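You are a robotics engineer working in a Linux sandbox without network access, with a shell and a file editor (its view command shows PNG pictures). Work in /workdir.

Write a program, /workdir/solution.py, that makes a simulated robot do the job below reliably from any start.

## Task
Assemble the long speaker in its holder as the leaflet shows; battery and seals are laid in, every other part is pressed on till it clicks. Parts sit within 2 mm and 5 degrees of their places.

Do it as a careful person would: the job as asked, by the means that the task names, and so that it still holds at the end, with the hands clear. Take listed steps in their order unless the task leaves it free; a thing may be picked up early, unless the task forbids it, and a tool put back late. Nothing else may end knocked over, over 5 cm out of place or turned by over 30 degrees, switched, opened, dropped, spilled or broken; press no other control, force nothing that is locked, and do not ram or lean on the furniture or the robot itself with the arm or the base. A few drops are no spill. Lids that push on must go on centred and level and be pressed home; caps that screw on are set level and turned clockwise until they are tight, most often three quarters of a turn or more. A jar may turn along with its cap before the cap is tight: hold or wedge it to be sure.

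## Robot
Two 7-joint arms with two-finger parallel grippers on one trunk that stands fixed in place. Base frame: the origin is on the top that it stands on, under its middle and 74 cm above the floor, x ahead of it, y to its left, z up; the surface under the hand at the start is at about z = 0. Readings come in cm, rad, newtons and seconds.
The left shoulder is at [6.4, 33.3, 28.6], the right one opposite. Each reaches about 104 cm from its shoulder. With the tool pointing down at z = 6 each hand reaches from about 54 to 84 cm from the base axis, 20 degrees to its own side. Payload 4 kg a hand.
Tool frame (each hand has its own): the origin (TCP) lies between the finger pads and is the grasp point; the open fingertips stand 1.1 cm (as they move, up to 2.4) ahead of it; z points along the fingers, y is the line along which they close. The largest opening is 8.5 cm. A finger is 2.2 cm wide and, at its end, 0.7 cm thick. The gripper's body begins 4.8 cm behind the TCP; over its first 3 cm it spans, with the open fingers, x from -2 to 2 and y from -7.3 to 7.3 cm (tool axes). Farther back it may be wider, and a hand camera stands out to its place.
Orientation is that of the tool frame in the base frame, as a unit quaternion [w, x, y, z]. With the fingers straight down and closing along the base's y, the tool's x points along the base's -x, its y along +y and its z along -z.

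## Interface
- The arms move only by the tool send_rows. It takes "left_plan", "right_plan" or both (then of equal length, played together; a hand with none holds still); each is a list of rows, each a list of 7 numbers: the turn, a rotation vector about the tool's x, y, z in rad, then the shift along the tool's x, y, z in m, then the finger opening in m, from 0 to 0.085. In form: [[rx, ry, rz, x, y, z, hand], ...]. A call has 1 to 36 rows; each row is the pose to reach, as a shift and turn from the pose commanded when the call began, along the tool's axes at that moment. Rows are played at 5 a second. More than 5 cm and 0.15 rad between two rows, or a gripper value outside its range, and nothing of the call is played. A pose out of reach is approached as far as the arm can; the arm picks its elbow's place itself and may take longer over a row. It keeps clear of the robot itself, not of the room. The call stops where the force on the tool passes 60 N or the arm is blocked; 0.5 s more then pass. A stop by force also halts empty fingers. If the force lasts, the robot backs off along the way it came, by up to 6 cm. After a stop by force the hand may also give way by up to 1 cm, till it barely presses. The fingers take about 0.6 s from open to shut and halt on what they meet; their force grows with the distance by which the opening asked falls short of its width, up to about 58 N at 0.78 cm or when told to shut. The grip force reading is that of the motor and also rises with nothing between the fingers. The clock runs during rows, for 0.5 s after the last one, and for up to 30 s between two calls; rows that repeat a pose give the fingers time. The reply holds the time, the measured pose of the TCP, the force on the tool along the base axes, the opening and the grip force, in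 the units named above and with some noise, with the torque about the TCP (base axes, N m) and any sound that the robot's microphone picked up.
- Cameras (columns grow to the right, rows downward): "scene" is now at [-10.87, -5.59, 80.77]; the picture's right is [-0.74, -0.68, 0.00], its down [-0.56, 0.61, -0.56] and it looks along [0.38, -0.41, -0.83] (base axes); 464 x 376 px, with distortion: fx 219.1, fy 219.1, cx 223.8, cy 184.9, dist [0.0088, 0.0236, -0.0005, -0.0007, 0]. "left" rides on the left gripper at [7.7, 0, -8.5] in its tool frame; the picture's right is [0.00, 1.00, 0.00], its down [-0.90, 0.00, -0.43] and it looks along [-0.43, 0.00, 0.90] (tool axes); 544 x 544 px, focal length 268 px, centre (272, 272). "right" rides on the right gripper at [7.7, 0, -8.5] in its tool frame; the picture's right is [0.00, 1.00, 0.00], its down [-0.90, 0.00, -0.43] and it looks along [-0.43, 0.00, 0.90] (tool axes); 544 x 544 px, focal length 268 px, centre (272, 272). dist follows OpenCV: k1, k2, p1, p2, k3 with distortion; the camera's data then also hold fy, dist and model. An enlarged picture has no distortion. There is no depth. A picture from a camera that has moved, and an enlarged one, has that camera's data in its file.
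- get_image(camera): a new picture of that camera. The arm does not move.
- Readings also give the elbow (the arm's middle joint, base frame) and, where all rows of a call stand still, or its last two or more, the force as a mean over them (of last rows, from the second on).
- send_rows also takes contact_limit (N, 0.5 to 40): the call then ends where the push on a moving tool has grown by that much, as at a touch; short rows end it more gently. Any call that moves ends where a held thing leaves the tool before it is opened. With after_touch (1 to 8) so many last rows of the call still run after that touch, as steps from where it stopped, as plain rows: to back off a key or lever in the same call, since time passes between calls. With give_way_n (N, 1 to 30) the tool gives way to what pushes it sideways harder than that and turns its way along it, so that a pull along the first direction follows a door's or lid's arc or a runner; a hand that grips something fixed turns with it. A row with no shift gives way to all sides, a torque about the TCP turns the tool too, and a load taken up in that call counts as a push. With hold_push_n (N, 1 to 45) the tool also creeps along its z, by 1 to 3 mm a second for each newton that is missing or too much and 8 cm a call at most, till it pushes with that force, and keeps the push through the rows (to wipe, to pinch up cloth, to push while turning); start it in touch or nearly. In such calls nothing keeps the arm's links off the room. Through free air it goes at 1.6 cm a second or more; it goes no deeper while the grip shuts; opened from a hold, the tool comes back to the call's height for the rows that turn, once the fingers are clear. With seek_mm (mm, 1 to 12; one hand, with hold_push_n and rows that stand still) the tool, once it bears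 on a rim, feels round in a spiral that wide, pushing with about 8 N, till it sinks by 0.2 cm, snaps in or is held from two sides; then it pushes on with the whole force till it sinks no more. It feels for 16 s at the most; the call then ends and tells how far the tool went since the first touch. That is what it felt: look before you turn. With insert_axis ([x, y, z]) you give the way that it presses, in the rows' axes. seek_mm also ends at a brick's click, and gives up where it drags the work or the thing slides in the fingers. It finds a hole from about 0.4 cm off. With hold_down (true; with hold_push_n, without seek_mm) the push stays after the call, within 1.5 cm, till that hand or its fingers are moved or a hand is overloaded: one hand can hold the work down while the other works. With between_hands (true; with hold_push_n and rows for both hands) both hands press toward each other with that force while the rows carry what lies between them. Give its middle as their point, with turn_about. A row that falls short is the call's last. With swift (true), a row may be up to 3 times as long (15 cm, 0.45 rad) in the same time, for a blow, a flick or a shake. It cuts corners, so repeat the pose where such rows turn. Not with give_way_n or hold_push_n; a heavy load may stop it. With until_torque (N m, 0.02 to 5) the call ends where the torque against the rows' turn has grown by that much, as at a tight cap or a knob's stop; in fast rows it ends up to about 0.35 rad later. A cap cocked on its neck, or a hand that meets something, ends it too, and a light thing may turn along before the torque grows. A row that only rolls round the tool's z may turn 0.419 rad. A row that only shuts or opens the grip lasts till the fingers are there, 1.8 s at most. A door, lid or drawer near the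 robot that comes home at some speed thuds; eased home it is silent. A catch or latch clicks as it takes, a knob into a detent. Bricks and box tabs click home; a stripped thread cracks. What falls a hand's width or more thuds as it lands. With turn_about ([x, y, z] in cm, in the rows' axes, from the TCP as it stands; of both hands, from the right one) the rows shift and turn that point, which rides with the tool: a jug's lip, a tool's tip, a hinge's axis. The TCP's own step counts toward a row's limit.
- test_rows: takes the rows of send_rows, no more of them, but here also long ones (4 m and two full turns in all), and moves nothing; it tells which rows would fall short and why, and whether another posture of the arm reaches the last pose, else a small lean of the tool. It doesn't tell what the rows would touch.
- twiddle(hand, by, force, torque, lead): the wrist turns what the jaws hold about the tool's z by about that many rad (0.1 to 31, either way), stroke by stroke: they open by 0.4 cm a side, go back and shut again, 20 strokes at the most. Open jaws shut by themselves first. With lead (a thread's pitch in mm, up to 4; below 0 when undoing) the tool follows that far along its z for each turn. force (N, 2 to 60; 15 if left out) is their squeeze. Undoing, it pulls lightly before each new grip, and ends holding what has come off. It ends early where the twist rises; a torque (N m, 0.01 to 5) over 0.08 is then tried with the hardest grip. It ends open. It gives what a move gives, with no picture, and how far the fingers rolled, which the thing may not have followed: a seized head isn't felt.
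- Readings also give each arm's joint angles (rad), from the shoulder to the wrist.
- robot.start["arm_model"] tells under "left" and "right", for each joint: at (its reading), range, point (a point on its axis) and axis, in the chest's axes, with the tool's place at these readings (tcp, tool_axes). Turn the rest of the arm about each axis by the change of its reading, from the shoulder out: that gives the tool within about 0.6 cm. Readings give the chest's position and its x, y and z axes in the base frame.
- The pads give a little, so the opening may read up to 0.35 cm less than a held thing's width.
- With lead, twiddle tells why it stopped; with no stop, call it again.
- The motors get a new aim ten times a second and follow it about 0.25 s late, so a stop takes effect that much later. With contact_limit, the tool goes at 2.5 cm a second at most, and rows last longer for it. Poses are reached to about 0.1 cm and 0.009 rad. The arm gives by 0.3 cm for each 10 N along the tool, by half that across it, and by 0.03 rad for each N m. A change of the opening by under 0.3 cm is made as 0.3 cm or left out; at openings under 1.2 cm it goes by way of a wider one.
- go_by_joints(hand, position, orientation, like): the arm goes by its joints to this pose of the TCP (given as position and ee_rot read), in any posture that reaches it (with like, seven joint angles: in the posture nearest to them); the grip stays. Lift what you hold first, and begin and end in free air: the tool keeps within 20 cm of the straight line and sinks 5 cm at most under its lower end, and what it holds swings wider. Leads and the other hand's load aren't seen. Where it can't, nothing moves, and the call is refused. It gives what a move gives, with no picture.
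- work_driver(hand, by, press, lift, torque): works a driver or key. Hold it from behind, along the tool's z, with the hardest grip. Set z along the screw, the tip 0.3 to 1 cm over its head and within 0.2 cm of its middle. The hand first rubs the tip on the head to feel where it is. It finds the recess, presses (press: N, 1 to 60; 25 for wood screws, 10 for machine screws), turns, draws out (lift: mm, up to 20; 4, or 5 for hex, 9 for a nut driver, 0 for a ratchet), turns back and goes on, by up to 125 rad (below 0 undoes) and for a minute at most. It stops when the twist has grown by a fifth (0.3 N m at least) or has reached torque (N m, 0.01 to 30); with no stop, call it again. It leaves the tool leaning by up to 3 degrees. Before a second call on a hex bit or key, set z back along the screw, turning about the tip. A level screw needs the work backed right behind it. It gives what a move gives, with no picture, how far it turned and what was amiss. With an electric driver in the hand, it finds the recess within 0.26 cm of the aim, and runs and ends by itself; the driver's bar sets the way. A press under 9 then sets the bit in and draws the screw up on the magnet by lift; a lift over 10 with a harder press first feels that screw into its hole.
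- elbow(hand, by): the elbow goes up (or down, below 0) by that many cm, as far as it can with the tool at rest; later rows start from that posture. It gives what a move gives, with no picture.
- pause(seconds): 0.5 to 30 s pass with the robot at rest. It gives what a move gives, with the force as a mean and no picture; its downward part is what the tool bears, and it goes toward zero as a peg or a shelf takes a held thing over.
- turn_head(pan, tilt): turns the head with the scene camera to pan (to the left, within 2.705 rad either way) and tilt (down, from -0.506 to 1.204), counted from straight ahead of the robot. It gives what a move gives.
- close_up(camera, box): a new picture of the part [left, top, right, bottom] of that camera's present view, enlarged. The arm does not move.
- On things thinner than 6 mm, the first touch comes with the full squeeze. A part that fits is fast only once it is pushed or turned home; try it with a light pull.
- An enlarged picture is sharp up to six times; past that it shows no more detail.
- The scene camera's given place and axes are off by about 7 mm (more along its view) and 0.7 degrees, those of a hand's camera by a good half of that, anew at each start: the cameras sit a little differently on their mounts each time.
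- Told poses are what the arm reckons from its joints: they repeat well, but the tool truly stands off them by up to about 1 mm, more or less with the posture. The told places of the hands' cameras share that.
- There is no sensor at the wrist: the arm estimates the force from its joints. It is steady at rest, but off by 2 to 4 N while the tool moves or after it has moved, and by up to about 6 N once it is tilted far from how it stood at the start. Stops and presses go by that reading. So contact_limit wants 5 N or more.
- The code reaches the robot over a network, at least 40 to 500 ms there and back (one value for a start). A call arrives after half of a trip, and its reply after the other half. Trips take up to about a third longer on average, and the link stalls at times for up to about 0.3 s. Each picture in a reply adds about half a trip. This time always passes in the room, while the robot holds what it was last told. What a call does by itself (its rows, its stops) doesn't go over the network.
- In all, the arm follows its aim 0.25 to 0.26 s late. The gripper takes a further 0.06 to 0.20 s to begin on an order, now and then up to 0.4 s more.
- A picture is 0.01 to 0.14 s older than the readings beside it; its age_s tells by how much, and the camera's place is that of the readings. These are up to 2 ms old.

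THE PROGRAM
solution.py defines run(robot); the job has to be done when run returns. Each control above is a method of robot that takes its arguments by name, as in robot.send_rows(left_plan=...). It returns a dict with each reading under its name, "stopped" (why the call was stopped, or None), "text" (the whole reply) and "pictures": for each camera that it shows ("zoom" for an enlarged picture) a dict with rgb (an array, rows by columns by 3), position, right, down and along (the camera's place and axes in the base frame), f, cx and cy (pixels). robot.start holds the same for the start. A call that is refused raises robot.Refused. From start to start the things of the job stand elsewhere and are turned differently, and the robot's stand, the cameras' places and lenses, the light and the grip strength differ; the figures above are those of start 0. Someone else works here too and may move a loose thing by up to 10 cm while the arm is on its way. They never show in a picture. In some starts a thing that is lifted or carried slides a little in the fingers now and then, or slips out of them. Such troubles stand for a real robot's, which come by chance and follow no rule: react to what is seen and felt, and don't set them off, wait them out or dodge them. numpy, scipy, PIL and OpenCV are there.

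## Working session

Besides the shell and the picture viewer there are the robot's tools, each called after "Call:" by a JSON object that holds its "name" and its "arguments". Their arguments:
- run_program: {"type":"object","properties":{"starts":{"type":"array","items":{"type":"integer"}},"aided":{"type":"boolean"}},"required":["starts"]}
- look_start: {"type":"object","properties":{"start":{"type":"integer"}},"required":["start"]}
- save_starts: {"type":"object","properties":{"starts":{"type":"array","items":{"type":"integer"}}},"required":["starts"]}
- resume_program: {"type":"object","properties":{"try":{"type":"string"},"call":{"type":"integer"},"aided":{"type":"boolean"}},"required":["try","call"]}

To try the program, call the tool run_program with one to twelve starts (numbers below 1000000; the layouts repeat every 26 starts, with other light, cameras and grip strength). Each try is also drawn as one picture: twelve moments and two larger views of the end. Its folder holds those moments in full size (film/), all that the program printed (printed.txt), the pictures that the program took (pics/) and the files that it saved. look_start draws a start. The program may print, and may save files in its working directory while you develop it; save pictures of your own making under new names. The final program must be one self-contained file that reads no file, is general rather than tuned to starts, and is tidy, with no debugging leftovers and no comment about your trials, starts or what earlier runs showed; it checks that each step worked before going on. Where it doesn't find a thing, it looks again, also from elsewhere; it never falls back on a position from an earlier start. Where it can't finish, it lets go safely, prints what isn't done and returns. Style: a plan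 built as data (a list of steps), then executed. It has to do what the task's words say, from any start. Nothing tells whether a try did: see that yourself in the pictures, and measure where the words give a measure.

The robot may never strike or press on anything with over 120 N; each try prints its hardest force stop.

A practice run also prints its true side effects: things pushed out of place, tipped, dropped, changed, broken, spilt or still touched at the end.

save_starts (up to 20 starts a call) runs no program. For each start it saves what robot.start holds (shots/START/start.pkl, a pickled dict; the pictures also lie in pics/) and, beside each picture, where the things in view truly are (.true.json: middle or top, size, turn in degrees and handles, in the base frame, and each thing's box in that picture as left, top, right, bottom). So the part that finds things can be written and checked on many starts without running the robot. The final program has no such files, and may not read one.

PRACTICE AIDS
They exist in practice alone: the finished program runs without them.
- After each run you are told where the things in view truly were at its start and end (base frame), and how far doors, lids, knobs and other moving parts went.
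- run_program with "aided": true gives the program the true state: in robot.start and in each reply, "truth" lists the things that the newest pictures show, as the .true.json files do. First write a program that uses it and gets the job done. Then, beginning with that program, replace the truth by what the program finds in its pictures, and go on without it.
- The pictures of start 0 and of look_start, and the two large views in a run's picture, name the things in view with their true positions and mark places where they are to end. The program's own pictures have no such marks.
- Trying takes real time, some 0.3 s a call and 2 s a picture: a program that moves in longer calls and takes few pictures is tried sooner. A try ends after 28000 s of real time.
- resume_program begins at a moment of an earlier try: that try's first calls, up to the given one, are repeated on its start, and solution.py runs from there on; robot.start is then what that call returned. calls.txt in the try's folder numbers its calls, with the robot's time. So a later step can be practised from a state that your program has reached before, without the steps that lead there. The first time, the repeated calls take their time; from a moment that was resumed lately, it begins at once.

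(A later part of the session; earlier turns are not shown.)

View /tmp/m.png

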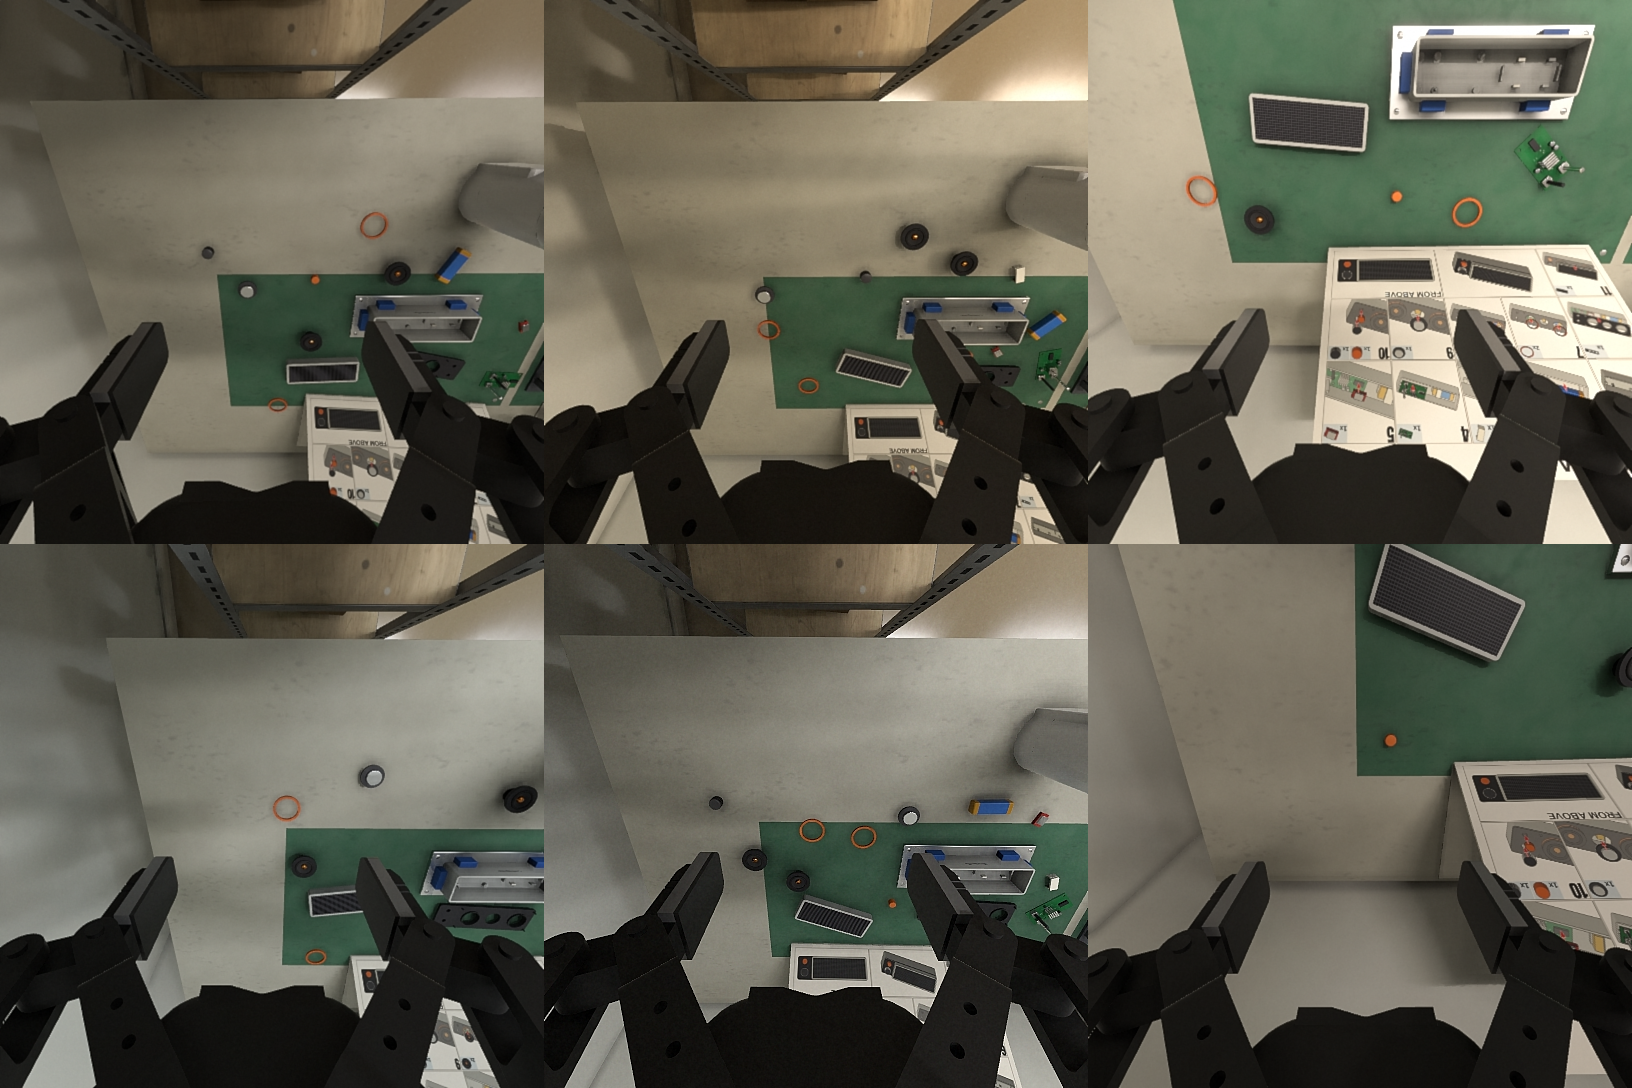

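```bash
cd /workdir; python3 -c "
import json,pickle
for i in range(28):
    s=pickle.load(open(f'shots/{i}/start.pkl','rb'))
    print(i,s['left_position'],s['right_position'],s['head pan, tilt'])
    d={}
    for c in ['right','left','scene']:
        t=json.load(open(f'shots/{i}/pics/000_{c}.true.json'))
        for x in t['things']: d[(x['name'],tuple(x['centre']))]=x
    print('    ','; '.join(f\"{k[0].split()[-1]} {k[1][0]:.0f},{k[1][1]:.0f}\" for k in d))
"
python3 -c "
from PIL import Image
W=Image.new('RGB',(464*4,376*3))
for i in range(12):
    W.paste(Image.open(f'/workdir/shots/{i+2}/pics/000_scene.png'),(464*(i%4),376*(i//4)))
W.save('/tmp/m.png')"
```

```text
0 [45.22, -8.35, 25.05] [6.17, -67.64, 35.76] [-0.829, 0.974]
     pack 18,-36; seal 54,-66; seal 11,-50; clip 13,-15; board 46,-16; module 32,-18; baffle 41,-36; driver 34,-60; driver 19,-46; disc 23,-72; knob 16,-78; button 21,-60; grille 43,-57; card 36,-9; divider 36,-6; divider 44,1
1 [45.97, -1.75, 36.09] [6.29, -67.64, 34.8] [-0.716, 0.833]
     pack 30,-23; seal 32,-77; seal 47,-70; clip 19,-32; board 41,-18; module 37,-30; baffle 44,-34; driver 12,-52; driver 17,-43; disc 24,-77; knob 20,-59; button 38,-36; grille 42,-56; card 36,-9; divider 44,1; speaker 44,10
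2 [45.89, -2.59, 36.1] [44.11, -55.36, 32.94] [-1.026, 1.002]
     pack 18,-24; seal 46,-39; seal 43,-80; clip 32,-18; board 39,-30; baffle 18,-14; driver 17,-35; driver 47,-71; disc 13,-71; button 44,-50; grille 34,-62; card 36,-9; leaflet 61,-40; divider 44,1; divider 36,-6; speaker 44,10
3 [45.83, -3.55, 36.14] [6.45, -80.18, 30.92] [-0.984, 0.888]
     pack 21,-22; seal 52,-70; seal 16,-78; clip 14,-32; board 38,-18; module 30,-23; baffle 39,-38; driver 26,-74; driver 14,-42; disc 11,-65; grille 35,-65; card 36,-9; divider 44,1; divider 36,-6; speaker 44,10; card 30,-2
4 [37.42, -3.81, 27.08] [6.23, -67.69, 32.64] [-0.719, 0.845]
     pack 17,-39; seal 23,-59; seal 22,-68; clip 32,-22; board 40,-19; module 19,-29; baffle 40,-37; driver 31,-71; driver 27,-78; disc 18,-52; knob 16,-84; button 38,-52; grille 42,-64; card 36,-9; divider 36,-6; card 30,-2
5 [53.86, -6.96, 32.99] [41.69, -46.82, 26.97] [-0.492, 1.18]
     pack 10,8; seal 6,-8; seal 17,-30; board 28,3; module 30,-6; baffle 36,0; driver 32,-17; driver -2,-44; disc 9,-21; knob 3,-23; button 40,-43; grille 26,-38; leaflet 52,-13
6 [45.97, 1.14, 36.18] [41.87, -34.69, 33.16] [-0.688, 1.056]
     pack 15,8; seal 37,-36; seal 16,-30; clip 23,5; board 33,6; module 26,11; baffle 32,-13; driver 23,-28; driver 27,-42; disc 39,-27; knob 24,-35; grille 2,-15; leaflet 53,-10; card 26,21; shell 19,-10
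7 [45.72, -4.77, 36.11] [6.56, -80.28, 31.22] [-0.897, 0.88]
     pack 19,-30; seal 16,-66; seal 38,-85; clip 47,-44; board 30,-27; module 13,-45; baffle 41,-44; driver 28,-83; driver 17,-54; disc 8,-68; button 30,-75; grille 40,-72; card 36,-19; speaker 44,0; divider 44,-9; leaflet 63,7
8 [53.62, -8.61, 28.82] [40.98, -62.13, 34.14] [-0.349, 1.093]
     pack 9,5; seal 19,-49; seal 8,-6; clip 16,7; board 25,13; baffle 31,-8; driver -7,-19; driver 19,-24; disc 29,-44; knob 3,-11; grille 30,-28; leaflet 53,-10; shell 19,-10
9 [36.94, -7.26, 36.08] [6.93, -80.54, 29.36] [-0.846, 1.061]
     pack 27,-33; seal 37,-78; seal 12,-54; clip 20,-30; board 16,-46; module 50,-54; baffle 42,-32; driver 38,-67; driver 23,-68; disc 10,-67; knob 39,-91; button 40,-86; grille 47,-67; card 36,-19; divider 44,-9; card 30,-12
10 [37.21, -5.74, 27.87] [48.23, -50.97, 26.23] [-0.679, 1.122]
     pack 18,-25; seal 40,-78; seal 53,-69; clip 23,-32; board 10,-14; module 30,-13; baffle 40,-28; driver 48,-49; knob 17,-78; button 48,-42; grille 39,-59; card 36,-9; leaflet 62,-39; divider 36,-6; card 30,-2; divider 44,1
11 [53.57, -9.07, 27.8] [36.86, -50.73, 34.45] [-0.695, 1.103]
     pack 6,-14; seal 9,-66; seal 36,-61; clip 21,-52; board 26,-23; module 20,-16; baffle 42,-22; driver 26,-60; driver 54,-66; disc 13,-55; knob 38,-54; button 28,-55; grille 16,-36; card 36,-9; divider 44,1; divider 36,-6
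12 [45.81, -3.9, 36.12] [6.52, -80.16, 29.95] [-0.869, 0.911]
     pack 37,-22; seal 15,-74; seal 13,-41; clip 25,-57; board 25,-21; module 12,-26; baffle 44,-38; driver 24,-70; driver 13,-49; disc 41,-53; knob 12,-57; button 55,-70; grille 37,-65; card 36,-9; divider 44,1; divider 36,-6
13 [54.1, -5.09, 30.83] [6.41, -80.12, 28.53] [-1.077, 0.834]
     pack 28,-30; seal 25,-95; seal 44,-90; clip 19,-36; board 15,-47; module 35,-26; baffle 46,-38; driver 40,-60; driver 31,-71; disc 44,-74; knob 16,-57; grille 13,-67; leaflet 63,7; speaker 44,0; divider 44,-9; card 36,-19
14 [45.95, -1.07, 36.06] [6.29, -67.71, 32.47] [-0.759, 0.895]
     pack 48,-35; seal 47,-76; seal 9,-67; clip 21,-49; board 18,-34; module 35,-17; baffle 39,-34; driver 23,-55; driver 31,-74; disc 48,-50; knob 13,-47; button 35,-80; grille 36,-62; card 36,-9; divider 44,1; speaker 44,10
15 [45.92, -2.35, 36.09] [42.37, -50.65, 26.76] [-0.724, 0.789]
     pack 18,-36; seal 32,-54; clip 49,-50; board 38,-21; baffle 40,-37; disc 48,-74; knob 39,-51; button 47,-57; grille 32,-64; leaflet 63,-40; shell 29,-40; card 36,-9; divider 44,1; divider 36,-6; speaker 44,10; card 30,-2
16 [39.12, 49.0, 35.72] [37.35, 4.25, 29.6] [-0.068, 1.25]
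     pack 4,22; seal 23,-17; seal 19,-31; clip 19,26; board 8,10; module 10,22; baffle 28,24; driver -5,-10; driver 4,-15; disc 13,-10; knob 37,-22; button 32,8; grille 31,-4; leaflet 52,14; card 26,41; shell 19,10
17 [37.43, -3.85, 25.89] [6.45, -80.24, 30.6] [-0.74, 0.963]
     pack 16,-34; seal 24,-82; seal 17,-71; clip 35,-36; board 12,-23; module 34,-18; baffle 41,-33; driver 32,-81; driver 14,-43; disc 46,-49; knob 15,-62; button 42,-74; grille 34,-62; card 36,-9; divider 36,-6; card 30,-2
18 [45.84, -3.68, 36.11] [51.45, -57.22, 25.45] [-0.585, 0.967]
     pack 16,-19; seal 18,-35; clip 23,-24; board 43,-28; module 44,-19; baffle 48,-46; driver 33,-24; driver 15,-66; disc 42,-38; knob 48,-67; grille 39,-56; leaflet 63,-40; card 36,-9; divider 44,1; divider 36,-6; speaker 44,10
19 [37.42, -3.95, 27.92] [47.17, -55.44, 29.95] [-0.653, 1.072]
     pack 0,-12; seal 38,-42; seal 8,-22; clip 27,2; board 12,-4; module 9,-13; baffle 33,-16; driver 37,-60; disc 23,-44; button 38,-47; grille 31,-38; card 26,11; leaflet 53,-20; divider 26,14; shell 19,-20; divider 34,21
20 [45.9, -2.29, 36.08] [42.95, -61.79, 25.48] [-0.634, 1.115]
     pack 26,-21; seal 18,-78; clip 26,-29; board 16,-22; baffle 40,-26; driver 44,-68; driver 43,-35; knob 32,-62; button 56,-64; grille 46,-52; shell 29,-45; card 36,-14; leaflet 62,-40; speaker 44,5; divider 44,-4; leaflet 63,12
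21 [47.06, 27.05, 27.27] [43.92, -13.57, 26.61] [0.195, 1.075]
     pack 19,31; seal 22,-10; seal 12,-14; clip 37,1; board 29,31; module 9,26; baffle 28,15; driver 6,13; driver 40,-31; disc 41,-21; knob 28,-3; grille 21,-26; leaflet 50,15; card 26,41; divider 26,44; divider 34,51
22 [45.93, -2.32, 36.08] [16.83, -66.27, 34.74] [-0.902, 1.028]
     pack 26,-18; seal 16,-44; seal 26,-58; clip 44,-24; board 38,-13; module 42,-42; baffle 35,-29; driver 23,-73; driver 16,-36; disc 11,-57; knob 41,-71; button 34,-71; grille 36,-49; card 32,-4; divider 39,6; divider 32,-1
23 [36.86, -7.13, 36.0] [6.21, -67.67, 35.38] [-1.105, 0.997]
     pack 17,-26; seal 32,-57; seal 12,-50; clip 16,-58; board 27,-25; module 13,-37; baffle 36,-37; driver 16,-68; driver 29,-68; disc 5,-56; knob 9,-64; button 43,-43; grille 40,-57; card 32,-9; divider 32,-6; divider 39,1
24 [37.41, -3.32, 27.97] [6.53, -80.13, 29.29] [-0.892, 0.955]
     pack 2,-50; seal 12,-80; seal 38,-85; clip 7,-22; board 36,-27; module 14,-34; baffle 29,-42; driver 41,-77; driver 12,-65; disc 40,-61; knob 46,-80; button 13,-74; grille 32,-71; speaker 34,0; leaflet 53,7; divider 34,-9
25 [45.17, -8.66, 27.94] [44.12, -60.97, 26.59] [-0.927, 0.976]
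     pack 22,-19; seal 27,-60; clip 19,-27; board 39,-19; baffle 44,-39; driver 48,-59; driver 7,-56; disc 38,-69; knob 32,-83; grille 41,-58; card 36,-9; divider 36,-6; divider 44,1; card 30,-2; speaker 44,10; divider 29,1
26 [37.36, -4.06, 25.94] [6.24, -67.63, 32.11] [-0.634, 1.049]
     pack 18,-36; seal 54,-66; seal 11,-50; clip 13,-15; board 46,-16; module 32,-18; baffle 41,-36; driver 34,-60; driver 19,-46; disc 23,-72; knob 16,-78; button 21,-60; grille 43,-57; card 36,-9; divider 36,-6; card 30,-2
27 [54.11, -5.2, 29.0] [20.6, -78.1, 25.26] [-0.988, 1.033]
     pack 30,-23; seal 32,-77; seal 47,-70; board 41,-18; module 37,-30; baffle 44,-34; driver 12,-52; disc 23,-77; knob 20,-59; button 38,-36; grille 42,-56; card 36,-9; divider 44,1; leaflet 63,17; speaker 44,10; divider 36,-6
```

View /tmp/m.png

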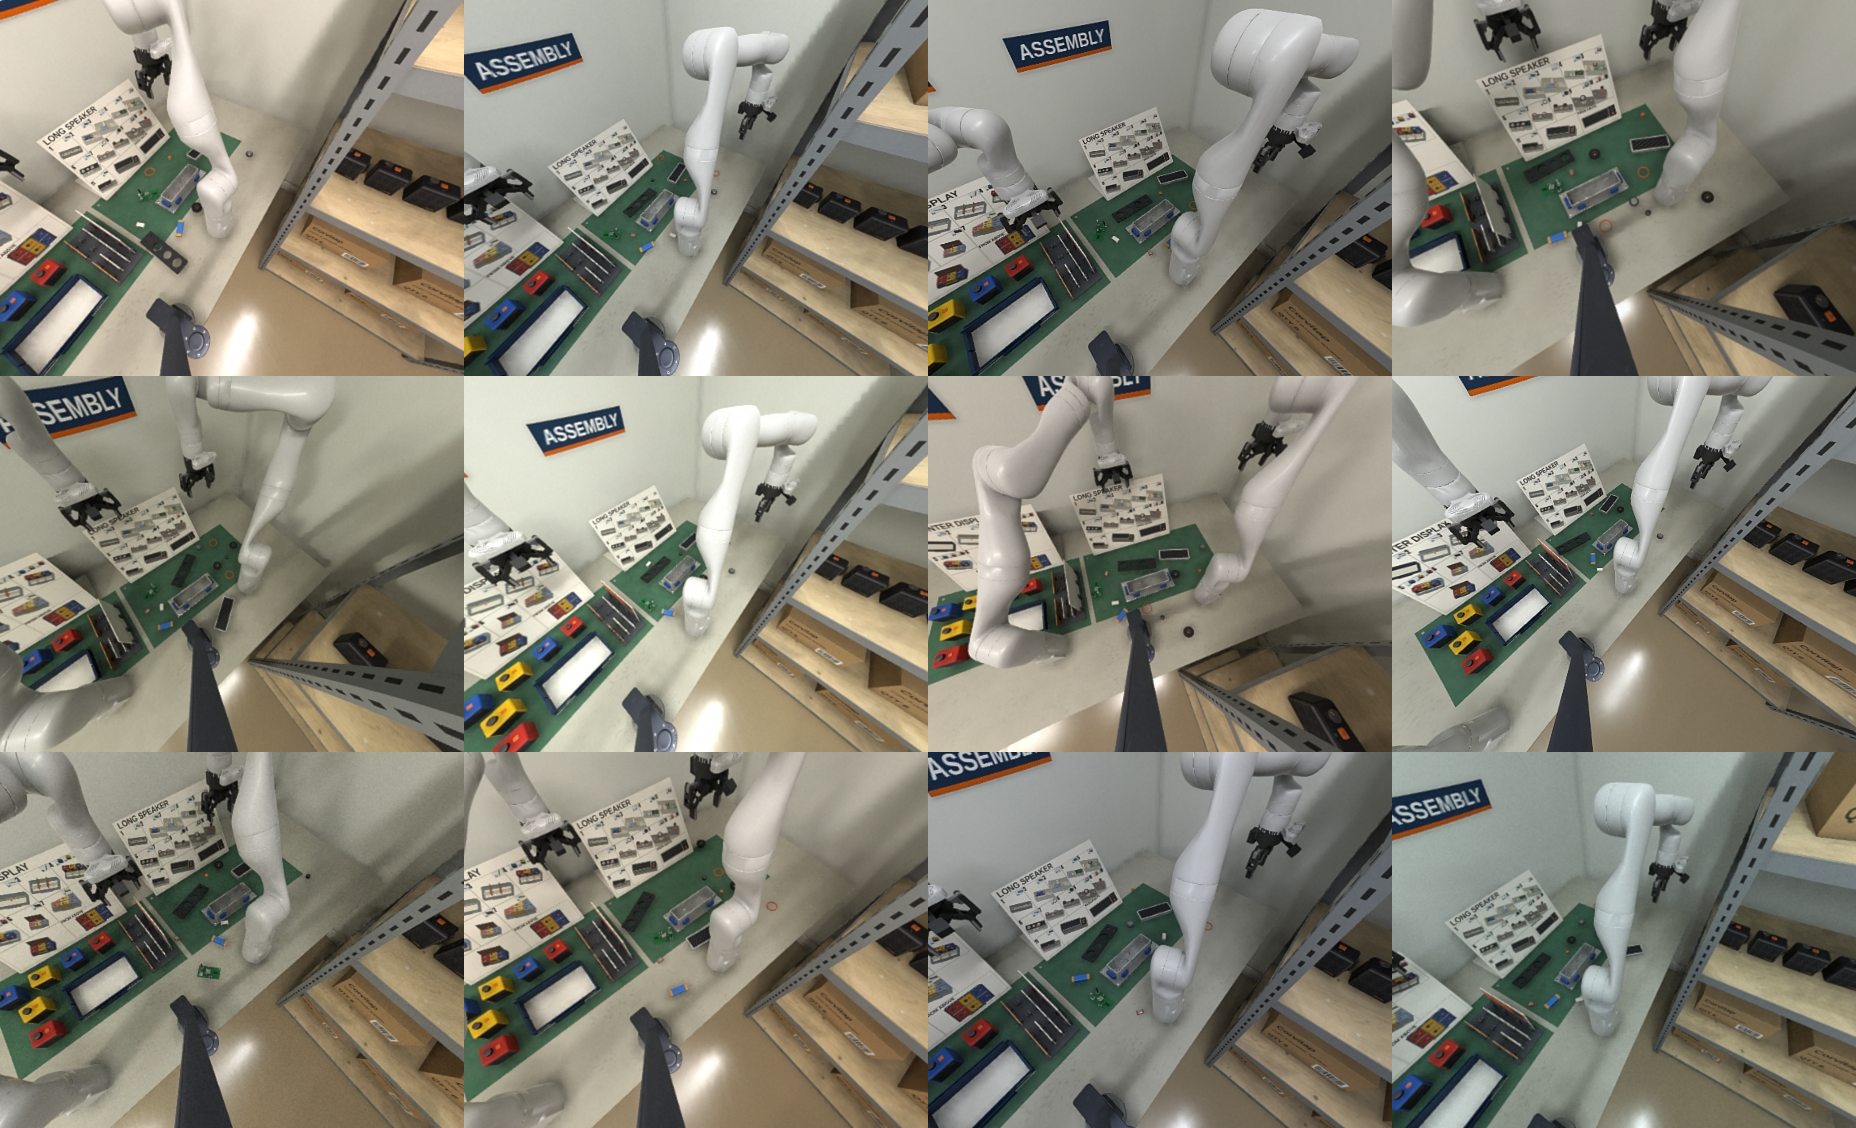

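```bash
mkdir -p /workdir/dev; cd /workdir; cat > dev/base.py <<'EOF'
import numpy as np, pickle, json, time
from scipy.spatial.transform import Rotation as Rot, Slerp
from PIL import Image
def quat2R(q): return Rot.from_quat([q[1],q[2],q[3],q[0]]).as_matrix()
def R2quat(R):
    q=Rot.from_matrix(R).as_quat(); return [float(q[3]),float(q[0]),float(q[1]),float(q[2])]
DOWN=np.diag([-1.,1,-1])
def Rz(a): return Rot.from_euler('z',a,degrees=True).as_matrix()
def Ry(a): return Rot.from_euler('y',a,degrees=True).as_matrix()
def Rx(a): return Rot.from_euler('x',a,degrees=True).as_matrix()
class Arm:
    def __init__(s,robot,side):
        s.r=robot; s.side=side; s.upd(robot.start); s.p=s.mp.copy(); s.R=s.mR.copy(); s.w=0.085
    def upd(s,rep):
        s.rep=rep; s.mp=np.array(rep[s.side+'_position'],float); s.mR=quat2R(rep[s.side+'_ee_rot'])
    def rows(s,p,R,w,step=4.0,ang=0.13):
        d=s.R.T@(np.array(p)-s.p); rv=Rot.from_matrix(s.R.T@R).as_rotvec()
        n=int(max(1,np.ceil(np.linalg.norm(d)/step),np.ceil(np.linalg.norm(rv)/ang)))
        return [[*map(float,rv*k/n),*map(float,d*k/n/100),float(w)] for k in range(1,n+1)]
    def go(s,p,R=None,w=None,step=4.0,extra=0,**kw):
        R=s.R if R is None else R; w=s.w if w is None else w
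        rows=s.rows(p,R,w,step); rows+= [rows[-1]]*extra
        rep=s.r.send_rows(**{s.side+'_plan':rows},**kw); s.upd(rep); s.w=w
        if rep['stopped']:
            s.p=s.mp.copy(); s.R=s.mR.copy()
        else:
            s.p=np.array(p,float); s.R=R
        return rep
def save(name,pic):
    pickle.dump(pic,open(name+'.pkl','wb')); Image.fromarray(pic['rgb']).save(name+'.png')
EOF
cat > dev/e1.py <<'EOF'
def run(robot):
    a=Arm(robot,'right')
    print(robot.start['truth'] if 'truth' in robot.start else None)
    r=a.go([42,-40,30],DOWN); print(r['text'], r['pictures'].keys())
    r=a.go([42,-40,32],Ry(-25)@DOWN); print(r['text'])
    r=robot.get_image(camera='right'); print(r['text'], r.keys()); save('leaf',r['pictures']['right'])
    r=robot.close_up(camera='right',box=[100,100,444,444]); print(r['text'],{k:v for k,v in r['pictures']['zoom'].items() if k!='rgb'},r['pictures']['zoom']['rgb'].shape); save('leafz',r['pictures']['zoom'])
    r=a.go([35,-40,30],DOWN)
    r=a.go([25,-40,22],DOWN); print(r['text'])
    r=robot.get_image(camera='right'); save('shell',r['pictures']['right'])
EOF
cat dev/base.py dev/e1.py > solution.py
```

```text
(no output)
```

Call:
{"name": "run_program", "arguments": {"starts": [15], "aided": true}}

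```text
start 15: the program ran to its end; ended at 6 s after 7 calls; force stops 0; side effects: none; picture: runs/004_start15/film.png
truly, at the start (base frame, cm): battery pack middle [17.5, -35.9, 0.8], turned -149.0 degrees; orange seal middle [32.2, -54.2, 0.2], turned 3.0 degrees; white battery clip middle [48.9, -50.1, 0.7], turned -46.0 degrees; circuit board middle [38.4, -21.2, 2.2], turned 32.0 degrees; black baffle middle [40.4, -37.2, 0.9], turned 69.0 degrees; silver bass disc middle [48.3, -74.2, 0.8], turned 176.0 degrees; ribbed volume knob middle [39.1, -51.4, 0.8], turned 45.0 degrees; orange power button middle [46.8, -56.7, 0.6], turned 151.0 degrees; long grille middle [32.3, -64.1, 0.8], turned 153.0 degrees; leaflet middle [62.9, -40.0, 13.3], turned -90.0 degrees; long grey shell middle [29.0, -40.0, 2.8], turned -90.0 degrees; header card middle [36.5, -8.8, 7.4], turned -180.0 degrees; short divider middle [43.6, 0.8, 2.1], turned -180.0 degrees; long divider middle [36.5, -5.6, 2.1], turned -180.0 degrees; small red speaker middle [44.5, 10.0, 3.4], turned -86.0 degrees; price card middle [30.0, -2.4, 2.4], turned -180.0 degrees
truly, at the end (base frame, cm): battery pack middle [17.5, -35.9, 0.8], turned -149.0 degrees; orange seal middle [32.2, -54.2, 0.2], turned 3.0 degrees; white battery clip middle [48.9, -50.1, 0.7], turned -46.0 degrees; circuit board middle [38.4, -21.2, 2.2], turned 32.0 degrees; red wireless module middle [20.4, -24.0, 0.5], turned 132.0 degrees; black baffle middle [40.4, -37.2, 0.9], turned 69.0 degrees; bar driver middle [12.1, -47.5, 1.3], turned 170.0 degrees; bar driver middle [19.5, -49.0, 1.3], turned -126.0 degrees; silver bass disc middle [48.3, -74.2, 0.8], turned 176.0 degrees; ribbed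 volume knob middle [39.1, -51.4, 0.8], turned 45.0 degrees; orange power button middle [46.8, -56.7, 0.6], turned 151.0 degrees; long grille middle [32.3, -64.1, 0.8], turned 153.0 degrees; long grey shell middle [29.0, -40.0, 2.8], turned -90.0 degrees; header card middle [36.5, -8.8, 7.4], turned -180.0 degrees; short divider middle [43.6, 0.8, 2.1], turned -180.0 degrees; long divider middle [36.5, -5.6, 2.1], turned -180.0 degrees
133, 1.658, 2.334]
left_elbow: [24.79, 20.7, 64.2]
right_position: [41.9, -39.92, 30.02]
right_ee_rot: [0.001, 0.0, 1.0, -0.002]
right_wrist_force: [-0.2, 1.3, 1.9]
right_moment: [-0.05, -0.27, -0.06]
right_width: 8.53
right_grip_force: 0.0
right_joint angles: [0.333, 0.162, 0.62, 1.73, -0.094, 1.278, -2.833]
right_elbow: [13.01, -31.3, 70.0]
right joints allow a turn about the tool's z of: [0.175, -5.934]
chest position: [0.01, -0.0, 28.56]
chest axes: [[1.0, 0.0, 0.0], [0.0, 1.0, 0.0], [0.0, 0.0, 1.0]]
head pan, tilt: [-0.724, 0.789] dict_keys([])
clock: 2.6
left_position: [45.92, -2.35, 36.08]
left_ee_rot: [-0.001, -0.001, 1.0, -0.001]
left_wrist_force: [0.2, 0.0, -0.1]
left_moment: [0.01, 0.03, 0.0]
left_width: 8.53
left_grip_force: 0.2
left_joint angles: [0.604, 0.565, -0.251, 0.932, 0.133, 1.658, 2.334]
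left_elbow: [24.71, 20.69, 64.21]
right_position: [41.97, -39.98, 31.97]
right_ee_rot: [0.216, 0.0, 0.976, 0.002]
right_wrist_force: [-2.0, 2.9, 1.8]
right_moment: [-0.21, 0.01, -0.42]
right_width: 8.53
right_grip_force: 0.1
right_joint angles: [0.36, -0.183, 0.553, 2.054, 0.007, 0.817, -2.936]
right_elbow: [-0.61, -36.2, 69.99]
right joints allow a turn about the tool's z of: [0.175, -6.283]
chest position: [0.01, -0.0, 28.56]
chest axes: [[1.0, 0.0, 0.0], [0.0, 1.0, 0.0], [0.0, 0.0, 1.0]]
head pan, tilt: [-0.724, 0.789]
taken dict_keys(['stopped', 'text', 'taken', 'truth', 'pictures'])
1.58 times; it has an f, cx and cy of its own {'position': array([ 31.47, -39.97,  36.4 ]), 'right': array([-0.0027,  1.    ,  0.0034]), 'down': array([ 0.6374, -0.0009,  0.7705]), 'along': array([ 0.7705,  0.0043, -0.6374]), 'f': 423.7, 'cx': 272.0, 'cy': 272.0, 'age_s': 0.036} (544, 544, 3)
clock: 6.1
left_position: [45.91, -2.35, 36.09]
left_ee_rot: [0.0, -0.001, 1.0, -0.001]
left_wrist_force: [0.0, 0.0, -0.1]
left_moment: [0.01, 0.01, -0.01]
left_width: 8.53
left_grip_force: 0.0
left_joint angles: [0.604, 0.564, -0.251, 0.934, 0.133, 1.658, 2.334]
left_elbow: [24.69, 20.79, 64.2]
right_position: [24.92, -39.97, 21.95]
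right_ee_rot: [0.001, -0.001, 1.0, 0.0]
right_wrist_force: [-0.8, 1.1, 1.3]
right_moment: [0.09, -0.29, 0.13]
right_width: 8.53
right_grip_force: 0.1
right_joint angles: [0.328, -0.199, 0.576, 2.316, 0.129, 0.995, -2.971]
right_elbow: [-1.3, -36.19, 69.89]
right joints allow a turn about the tool's z of: [0.175, -5.585]
chest position: [0.01, -0.0, 28.56]
chest axes: [[1.0, 0.0, 0.0], [0.0, 1.0, 0.0], [0.0, 0.0, 1.0]]
head pan, tilt: [-0.724, 0.789]
```

```bash
cd /workdir; ls -R runs/004_start15; cat runs/004_start15/calls.txt; head -c 1500 runs/004_start15/printed.txt
```

```text
runs/004_start15:
calls.txt
film
film.png
leaf.pkl
leaf.png
leafz.pkl
leafz.png
pics
printed.txt
shell.pkl
shell.png
solution.py

runs/004_start15/film:
00_0s.png
01_0s.png
02_0s.png
03_6s.png
04_6s.png
05_6s.png
06_6s.png
07_6s.png
08_6s.png
09_6s.png
10_6s.png
11_6s.png

runs/004_start15/pics:
000_left.json
000_left.png
000_right.json
000_right.png
000_scene.json
000_scene.png
003_right.json
003_right.png
004_zoom.json
004_zoom.png
008_right.json
008_right.png
1 1.2 s send_rows
2 2.6 s send_rows
3 2.7 s get_image
4 3.0 s close_up
5 4.7 s send_rows
6 6.1 s send_rows
7 6.2 s get_image
[{'name': 'battery pack', 'centre': [17.5, -35.9, 0.8], 'size': [6.4, 2.2, 1.6], 'yaw': -149.0, 'tilt': 0, 'foot_top_z': [0.0, 1.6]}, {'name': 'orange seal', 'centre': [32.2, -54.2, 0.2], 'size': [4.4, 4.4, 0.4], 'yaw': 3.0, 'tilt': 0, 'foot_top_z': [0.0, 0.4]}, {'name': 'white battery clip', 'centre': [48.9, -50.1, 0.7], 'size': [1.4, 2.9, 1.3], 'yaw': -46.0, 'tilt': 0, 'foot_top_z': [0.0, 1.3]}, {'name': 'circuit board', 'centre': [38.4, -21.2, 2.2], 'size': [8.2, 4.4, 4.4], 'yaw': 32.0, 'tilt': 0, 'foot_top_z': [0.0, 4.4]}, {'name': 'black baffle', 'centre': [40.4, -37.2, 0.9], 'size': [19.0, 5.6, 1.7], 'yaw':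 69.0, 'tilt': 0, 'foot_top_z': [0.0, 1.7]}, {'name': 'silver bass disc', 'centre': [48.3, -74.2, 0.8], 'size': [3.6, 3.6, 1.6], 'yaw': 176.0, 'tilt': 0, 'foot_top_z': [0.0, 1.6]}, {'name': 'ribbed volume knob', 'centre': [39.1, -51.4, 0.8], 'size': [2.0, 2.0, 1.5], 'yaw': 45.0, 'tilt': 0, 'foot_top_z': [0.0, 1.5]}, {'name': 'orange power button', 'centre': [46.8, -56.7, 0.6], 'size': [1.4, 1.4, 1.1], 'yaw': 151.0, 'tilt': 0, 'foot_top_z': [0.0, 1.1]}, {'name': 'long grille', 'centre': [32.3, -64.1, 0.8], 'size': [15.2, 5.6, 1.6], 'yaw': 153.0, 'tilt': 0, 'foot_top_z': [0.0, 1.6]}, {'name': 'leaflet', 'centre': [62.9, -40.0, 13.3], 'size': [42.0, 19.3, 26.5], 'yaw': -90.0, 'tilt': 0, 'foot_top_z': [0.0, 26.5]}, {'name': 'long grey shell', 'centre': [29.0, -40.0, 2.8], 'size': [19.0, 5.6, 4.0], 'yaw': -90.0, 'tilt': 0, 'foot_top_z': [0.8, 4.8]}, {'name': 'header card',
```

View /workdir/runs/004_start15/leaf.png

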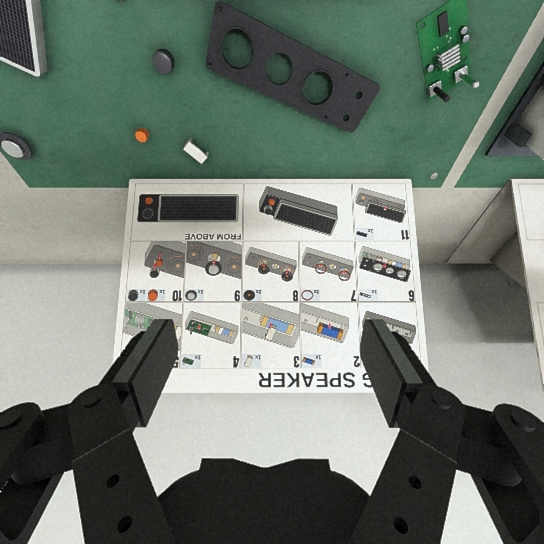

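View /workdir/runs/004_start15/shell.png

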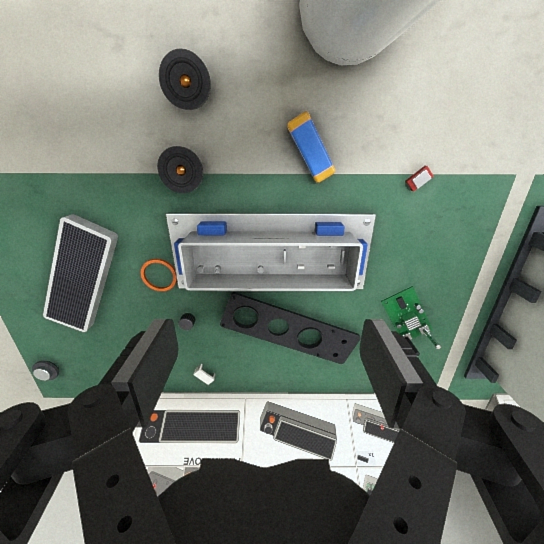

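View /workdir/runs/004_start15/film.png

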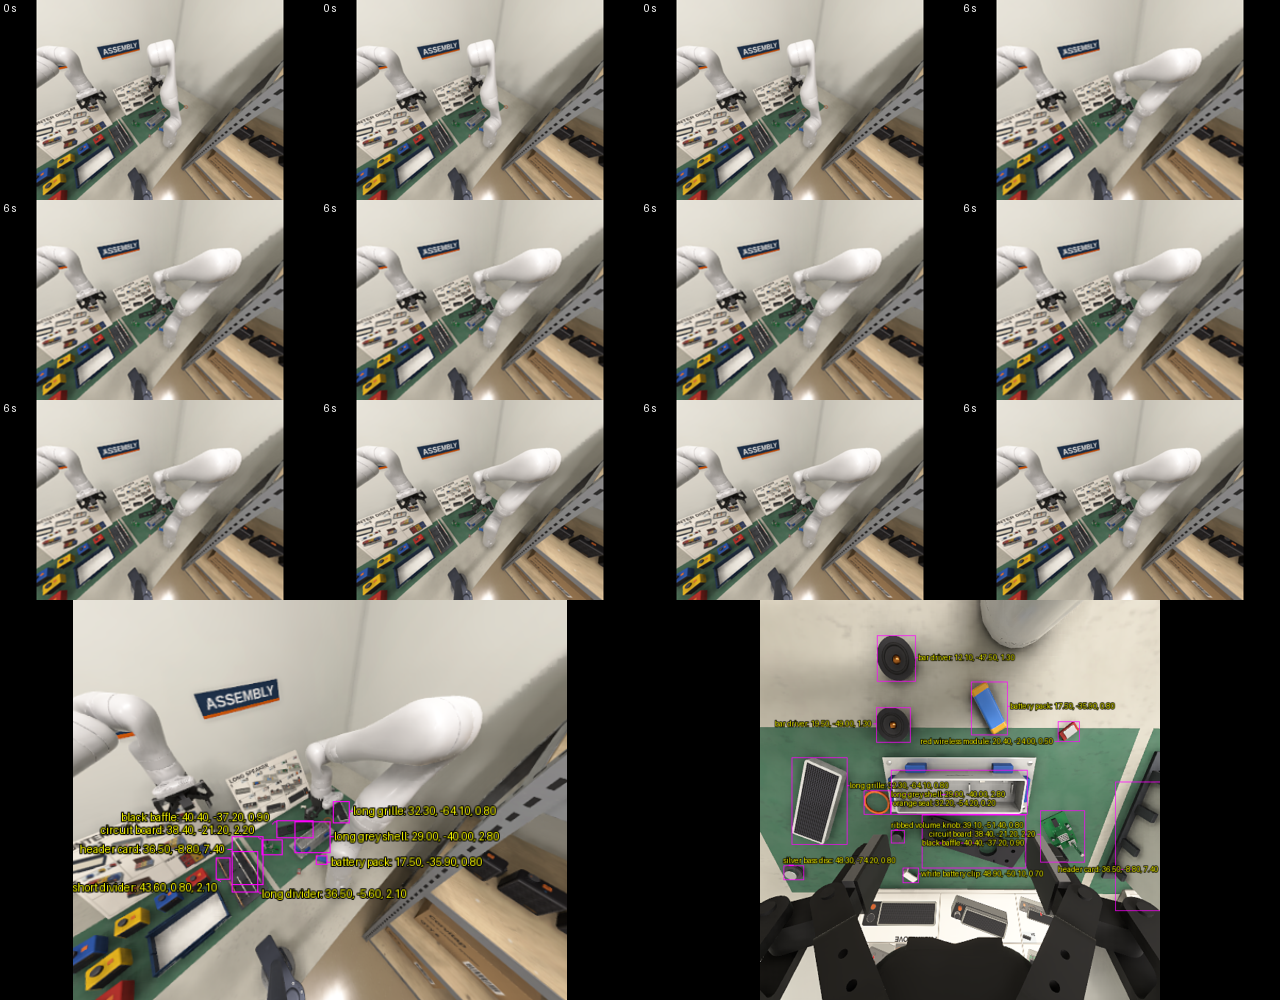

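```bash
cd /workdir; cat >> dev/base.py <<'EOF'
def proj(pic,P):
    d=np.array(P,float)-pic['position']; z=d@pic['along']
    return np.stack([pic['cx']+pic['f']*(d@pic['right'])/z, pic['cy']+pic['f']*(d@pic['down'])/z],-1)
def campic(arm):
    R=arm.mR
    return dict(position=arm.mp+R@[7.7,0,-8.5],right=R@[0,1,0],down=R@[-0.9022,0,-0.4313],along=R@[-0.4313,0,0.9022],f=267.9,cx=272.,cy=272.)
def zoom_at(robot,arm,P,rad,name):
    c=campic(arm); u=proj(c,P); h=max(45.5,c['f']*rad/((np.array(P)-c['position'])@c['along']))
    u=np.clip(u,h,544-h)
    r=robot.close_up(camera=arm.side,box=[float(u[0]-h),float(u[1]-h),float(u[0]+h),float(u[1]+h)]); save(name,r['pictures']['zoom']); return r
EOF
cat > dev/e1.py <<'EOF'
def run(robot):
    a=Arm(robot,'right')
    r=a.go([42,-40,30],DOWN)
    r=a.go([45,-40,34],Ry(-45)@DOWN)
    r=robot.get_image(camera='right'); save('leaf',r['pictures']['right'])
    n=0
    for z,x in [(4.5,56.5),(12,62),(19,67)]:
        for y in [-24,-32,-40,-48,-56]:
            zoom_at(robot,a,[x,y,z],5.3,f'L{n:02d}'); n+=1
    r=a.go([38,-40,20],Ry(25)@DOWN)
    r=a.go([25,-40,12],Ry(25)@DOWN)
    r=robot.get_image(camera='right'); save('shell',r['pictures']['right'])
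    for i,y in enumerate([-46,-40,-34]):
        zoom_at(robot,a,[29,y,2],4.5,f'S{i}')
EOF
cat dev/base.py dev/e1.py > solution.py
```

```text
(no output)
```

Call:
{"name": "run_program", "arguments": {"starts": [15]}}

```text
start 15: the program ran to its end; ended at 14 s after 24 calls; force stops 0; side effects: none; picture: runs/005_start15/film.png
truly, at the start (base frame, cm): battery pack middle [17.5, -35.9, 0.8], turned -149.0 degrees; orange seal middle [32.2, -54.2, 0.2], turned 3.0 degrees; white battery clip middle [48.9, -50.1, 0.7], turned -46.0 degrees; circuit board middle [38.4, -21.2, 2.2], turned 32.0 degrees; black baffle middle [40.4, -37.2, 0.9], turned 69.0 degrees; silver bass disc middle [48.3, -74.2, 0.8], turned 176.0 degrees; ribbed volume knob middle [39.1, -51.4, 0.8], turned 45.0 degrees; orange power button middle [46.8, -56.7, 0.6], turned 151.0 degrees; long grille middle [32.3, -64.1, 0.8], turned 153.0 degrees; leaflet middle [62.9, -40.0, 13.3], turned -90.0 degrees; long grey shell middle [29.0, -40.0, 2.8], turned -90.0 degrees; header card middle [36.5, -8.8, 7.4], turned -180.0 degrees; short divider middle [43.6, 0.8, 2.1], turned -180.0 degrees; long divider middle [36.5, -5.6, 2.1], turned -180.0 degrees; small red speaker middle [44.5, 10.0, 3.4], turned -86.0 degrees; price card middle [30.0, -2.4, 2.4], turned -180.0 degrees
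truly, at the end (base frame, cm): battery pack middle [17.5, -35.9, 0.8], turned -149.0 degrees; orange seal middle [32.2, -54.2, 0.2], turned 3.0 degrees; circuit board middle [38.4, -21.2, 2.2], turned 32.0 degrees; red wireless module middle [20.4, -24.0, 0.5], turned 132.0 degrees; black baffle middle [40.4, -37.2, 0.9], turned 69.0 degrees; bar driver middle [12.1, -47.5, 1.3], turned 170.0 degrees; bar driver middle [19.5, -49.0, 1.3], turned -126.0 degrees; ribbed volume knob middle [39.1, -51.4, 0.8], turned 45.0 degrees; long grille middle [32.3, -64.1, 0.8], turned 153.0 degrees; long grey shell middle [29.0, -40.0, 2.8], turned -90.0 degrees; header card middle [36.5, -8.8, 7.4], turned -180.0 degrees; short divider middle [43.6, 0.8, 2.1], turned -180.0 degrees; long divider middle [36.5, -5.6, 2.1], turned -180.0 degrees; small red speaker middle [44.5, 10.0, 3.4], turned -86.0 degrees; leaflet middle [62.9, -40.0, 13.3], turned -90.0 degrees; price card middle [30.0, -2.4, 2.4], turned -180.0 degrees
```

```bash
cd /workdir; cat > dev/mont.py <<'EOF'
import sys
from PIL import Image
def mont(files,cols,out='/tmp/m.png',size=None,rot=0):
    ims=[Image.open(f).convert('RGB').rotate(rot) for f in files]
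    if size: ims=[i.resize((size,int(size*i.size[1]/i.size[0])),Image.LANCZOS) for i in ims]
    w=max(i.size[0] for i in ims);h=max(i.size[1] for i in ims)
    W=Image.new('RGB',(w*cols,h*((len(ims)+cols-1)//cols)))
    for k,i in enumerate(ims): W.paste(i,(w*(k%cols),h*(k//cols)))
    W.save(out)
if __name__=='__main__':
    mont(sys.argv[4:],int(sys.argv[1]),size=int(sys.argv[2]) or None,rot=int(sys.argv[3]))
EOF
cd runs/005_start15; python3 ../../dev/mont.py 3 0 180 L1[0-4].png leaf.png
```

```text
(no output)
```

View /tmp/m.png

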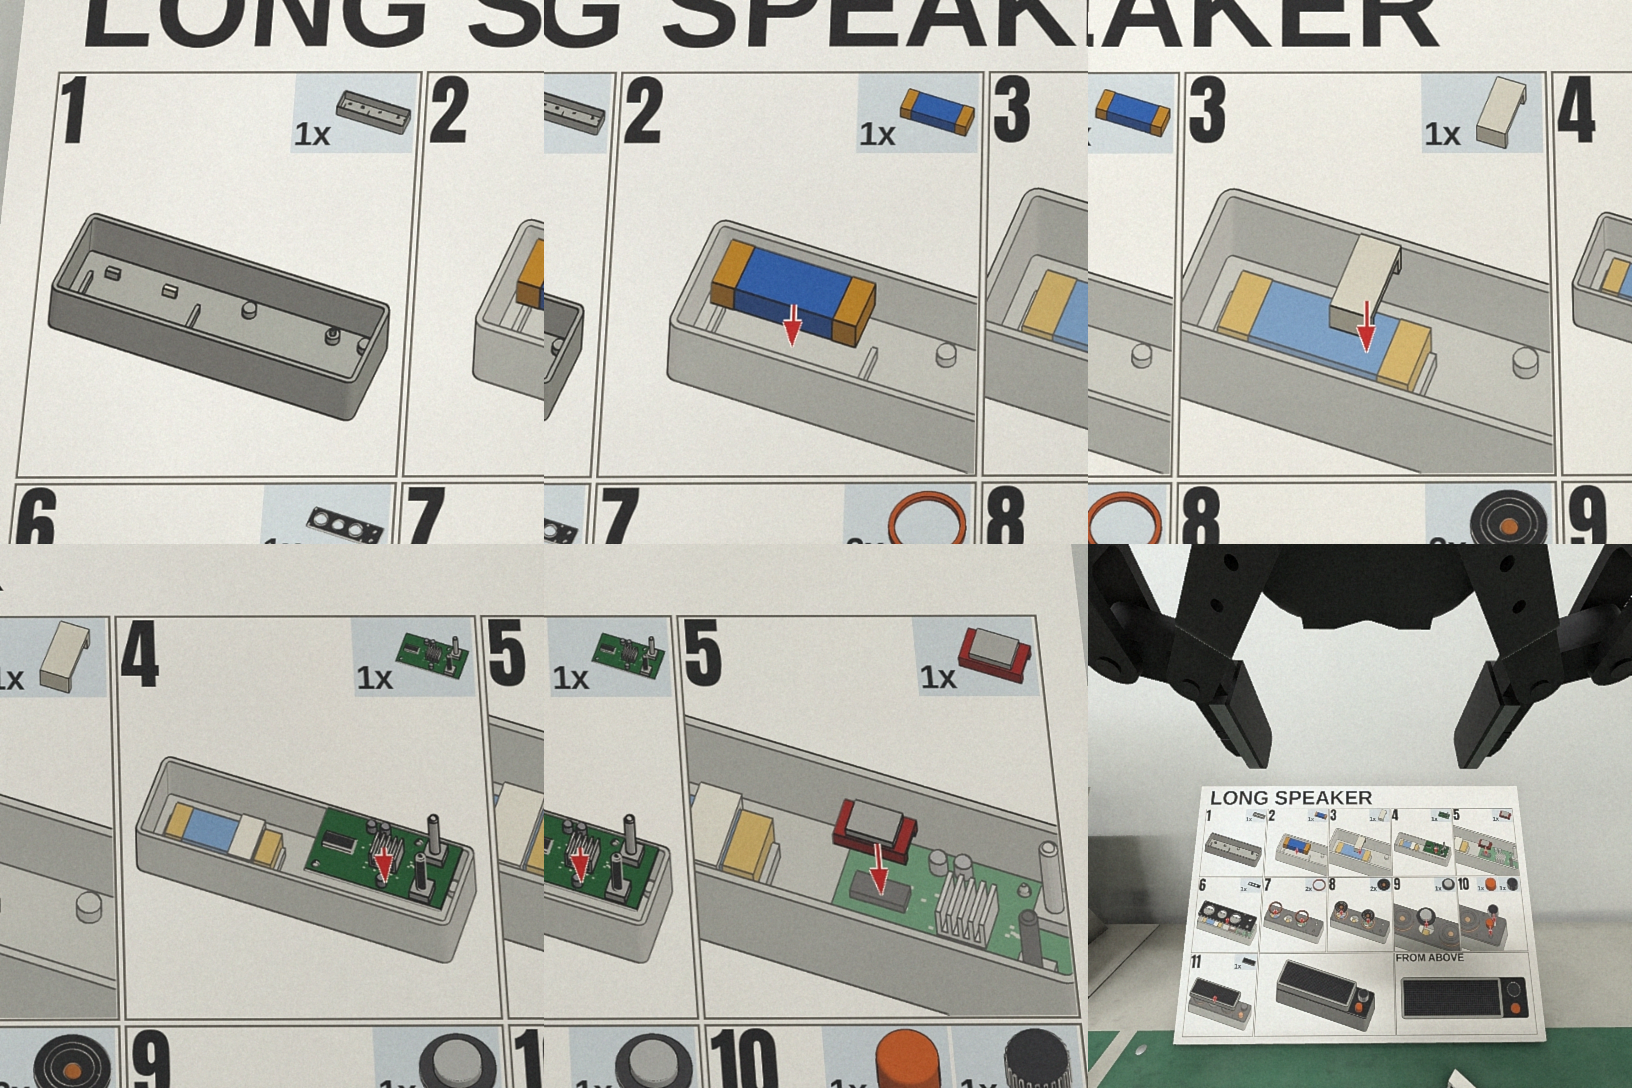

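```bash
cd /workdir/runs/005_start15; python3 ../../dev/mont.py 3 0 180 L0[5-9].png L04.png; cp /tmp/m.png /tmp/m1.png; python3 ../../dev/mont.py 3 0 180 L0[0-3].png; cp /tmp/m.png /tmp/m2.png;  python3 ../../dev/mont.py 2 0 180 shell.png S?.png
```

```text
(no output)
```

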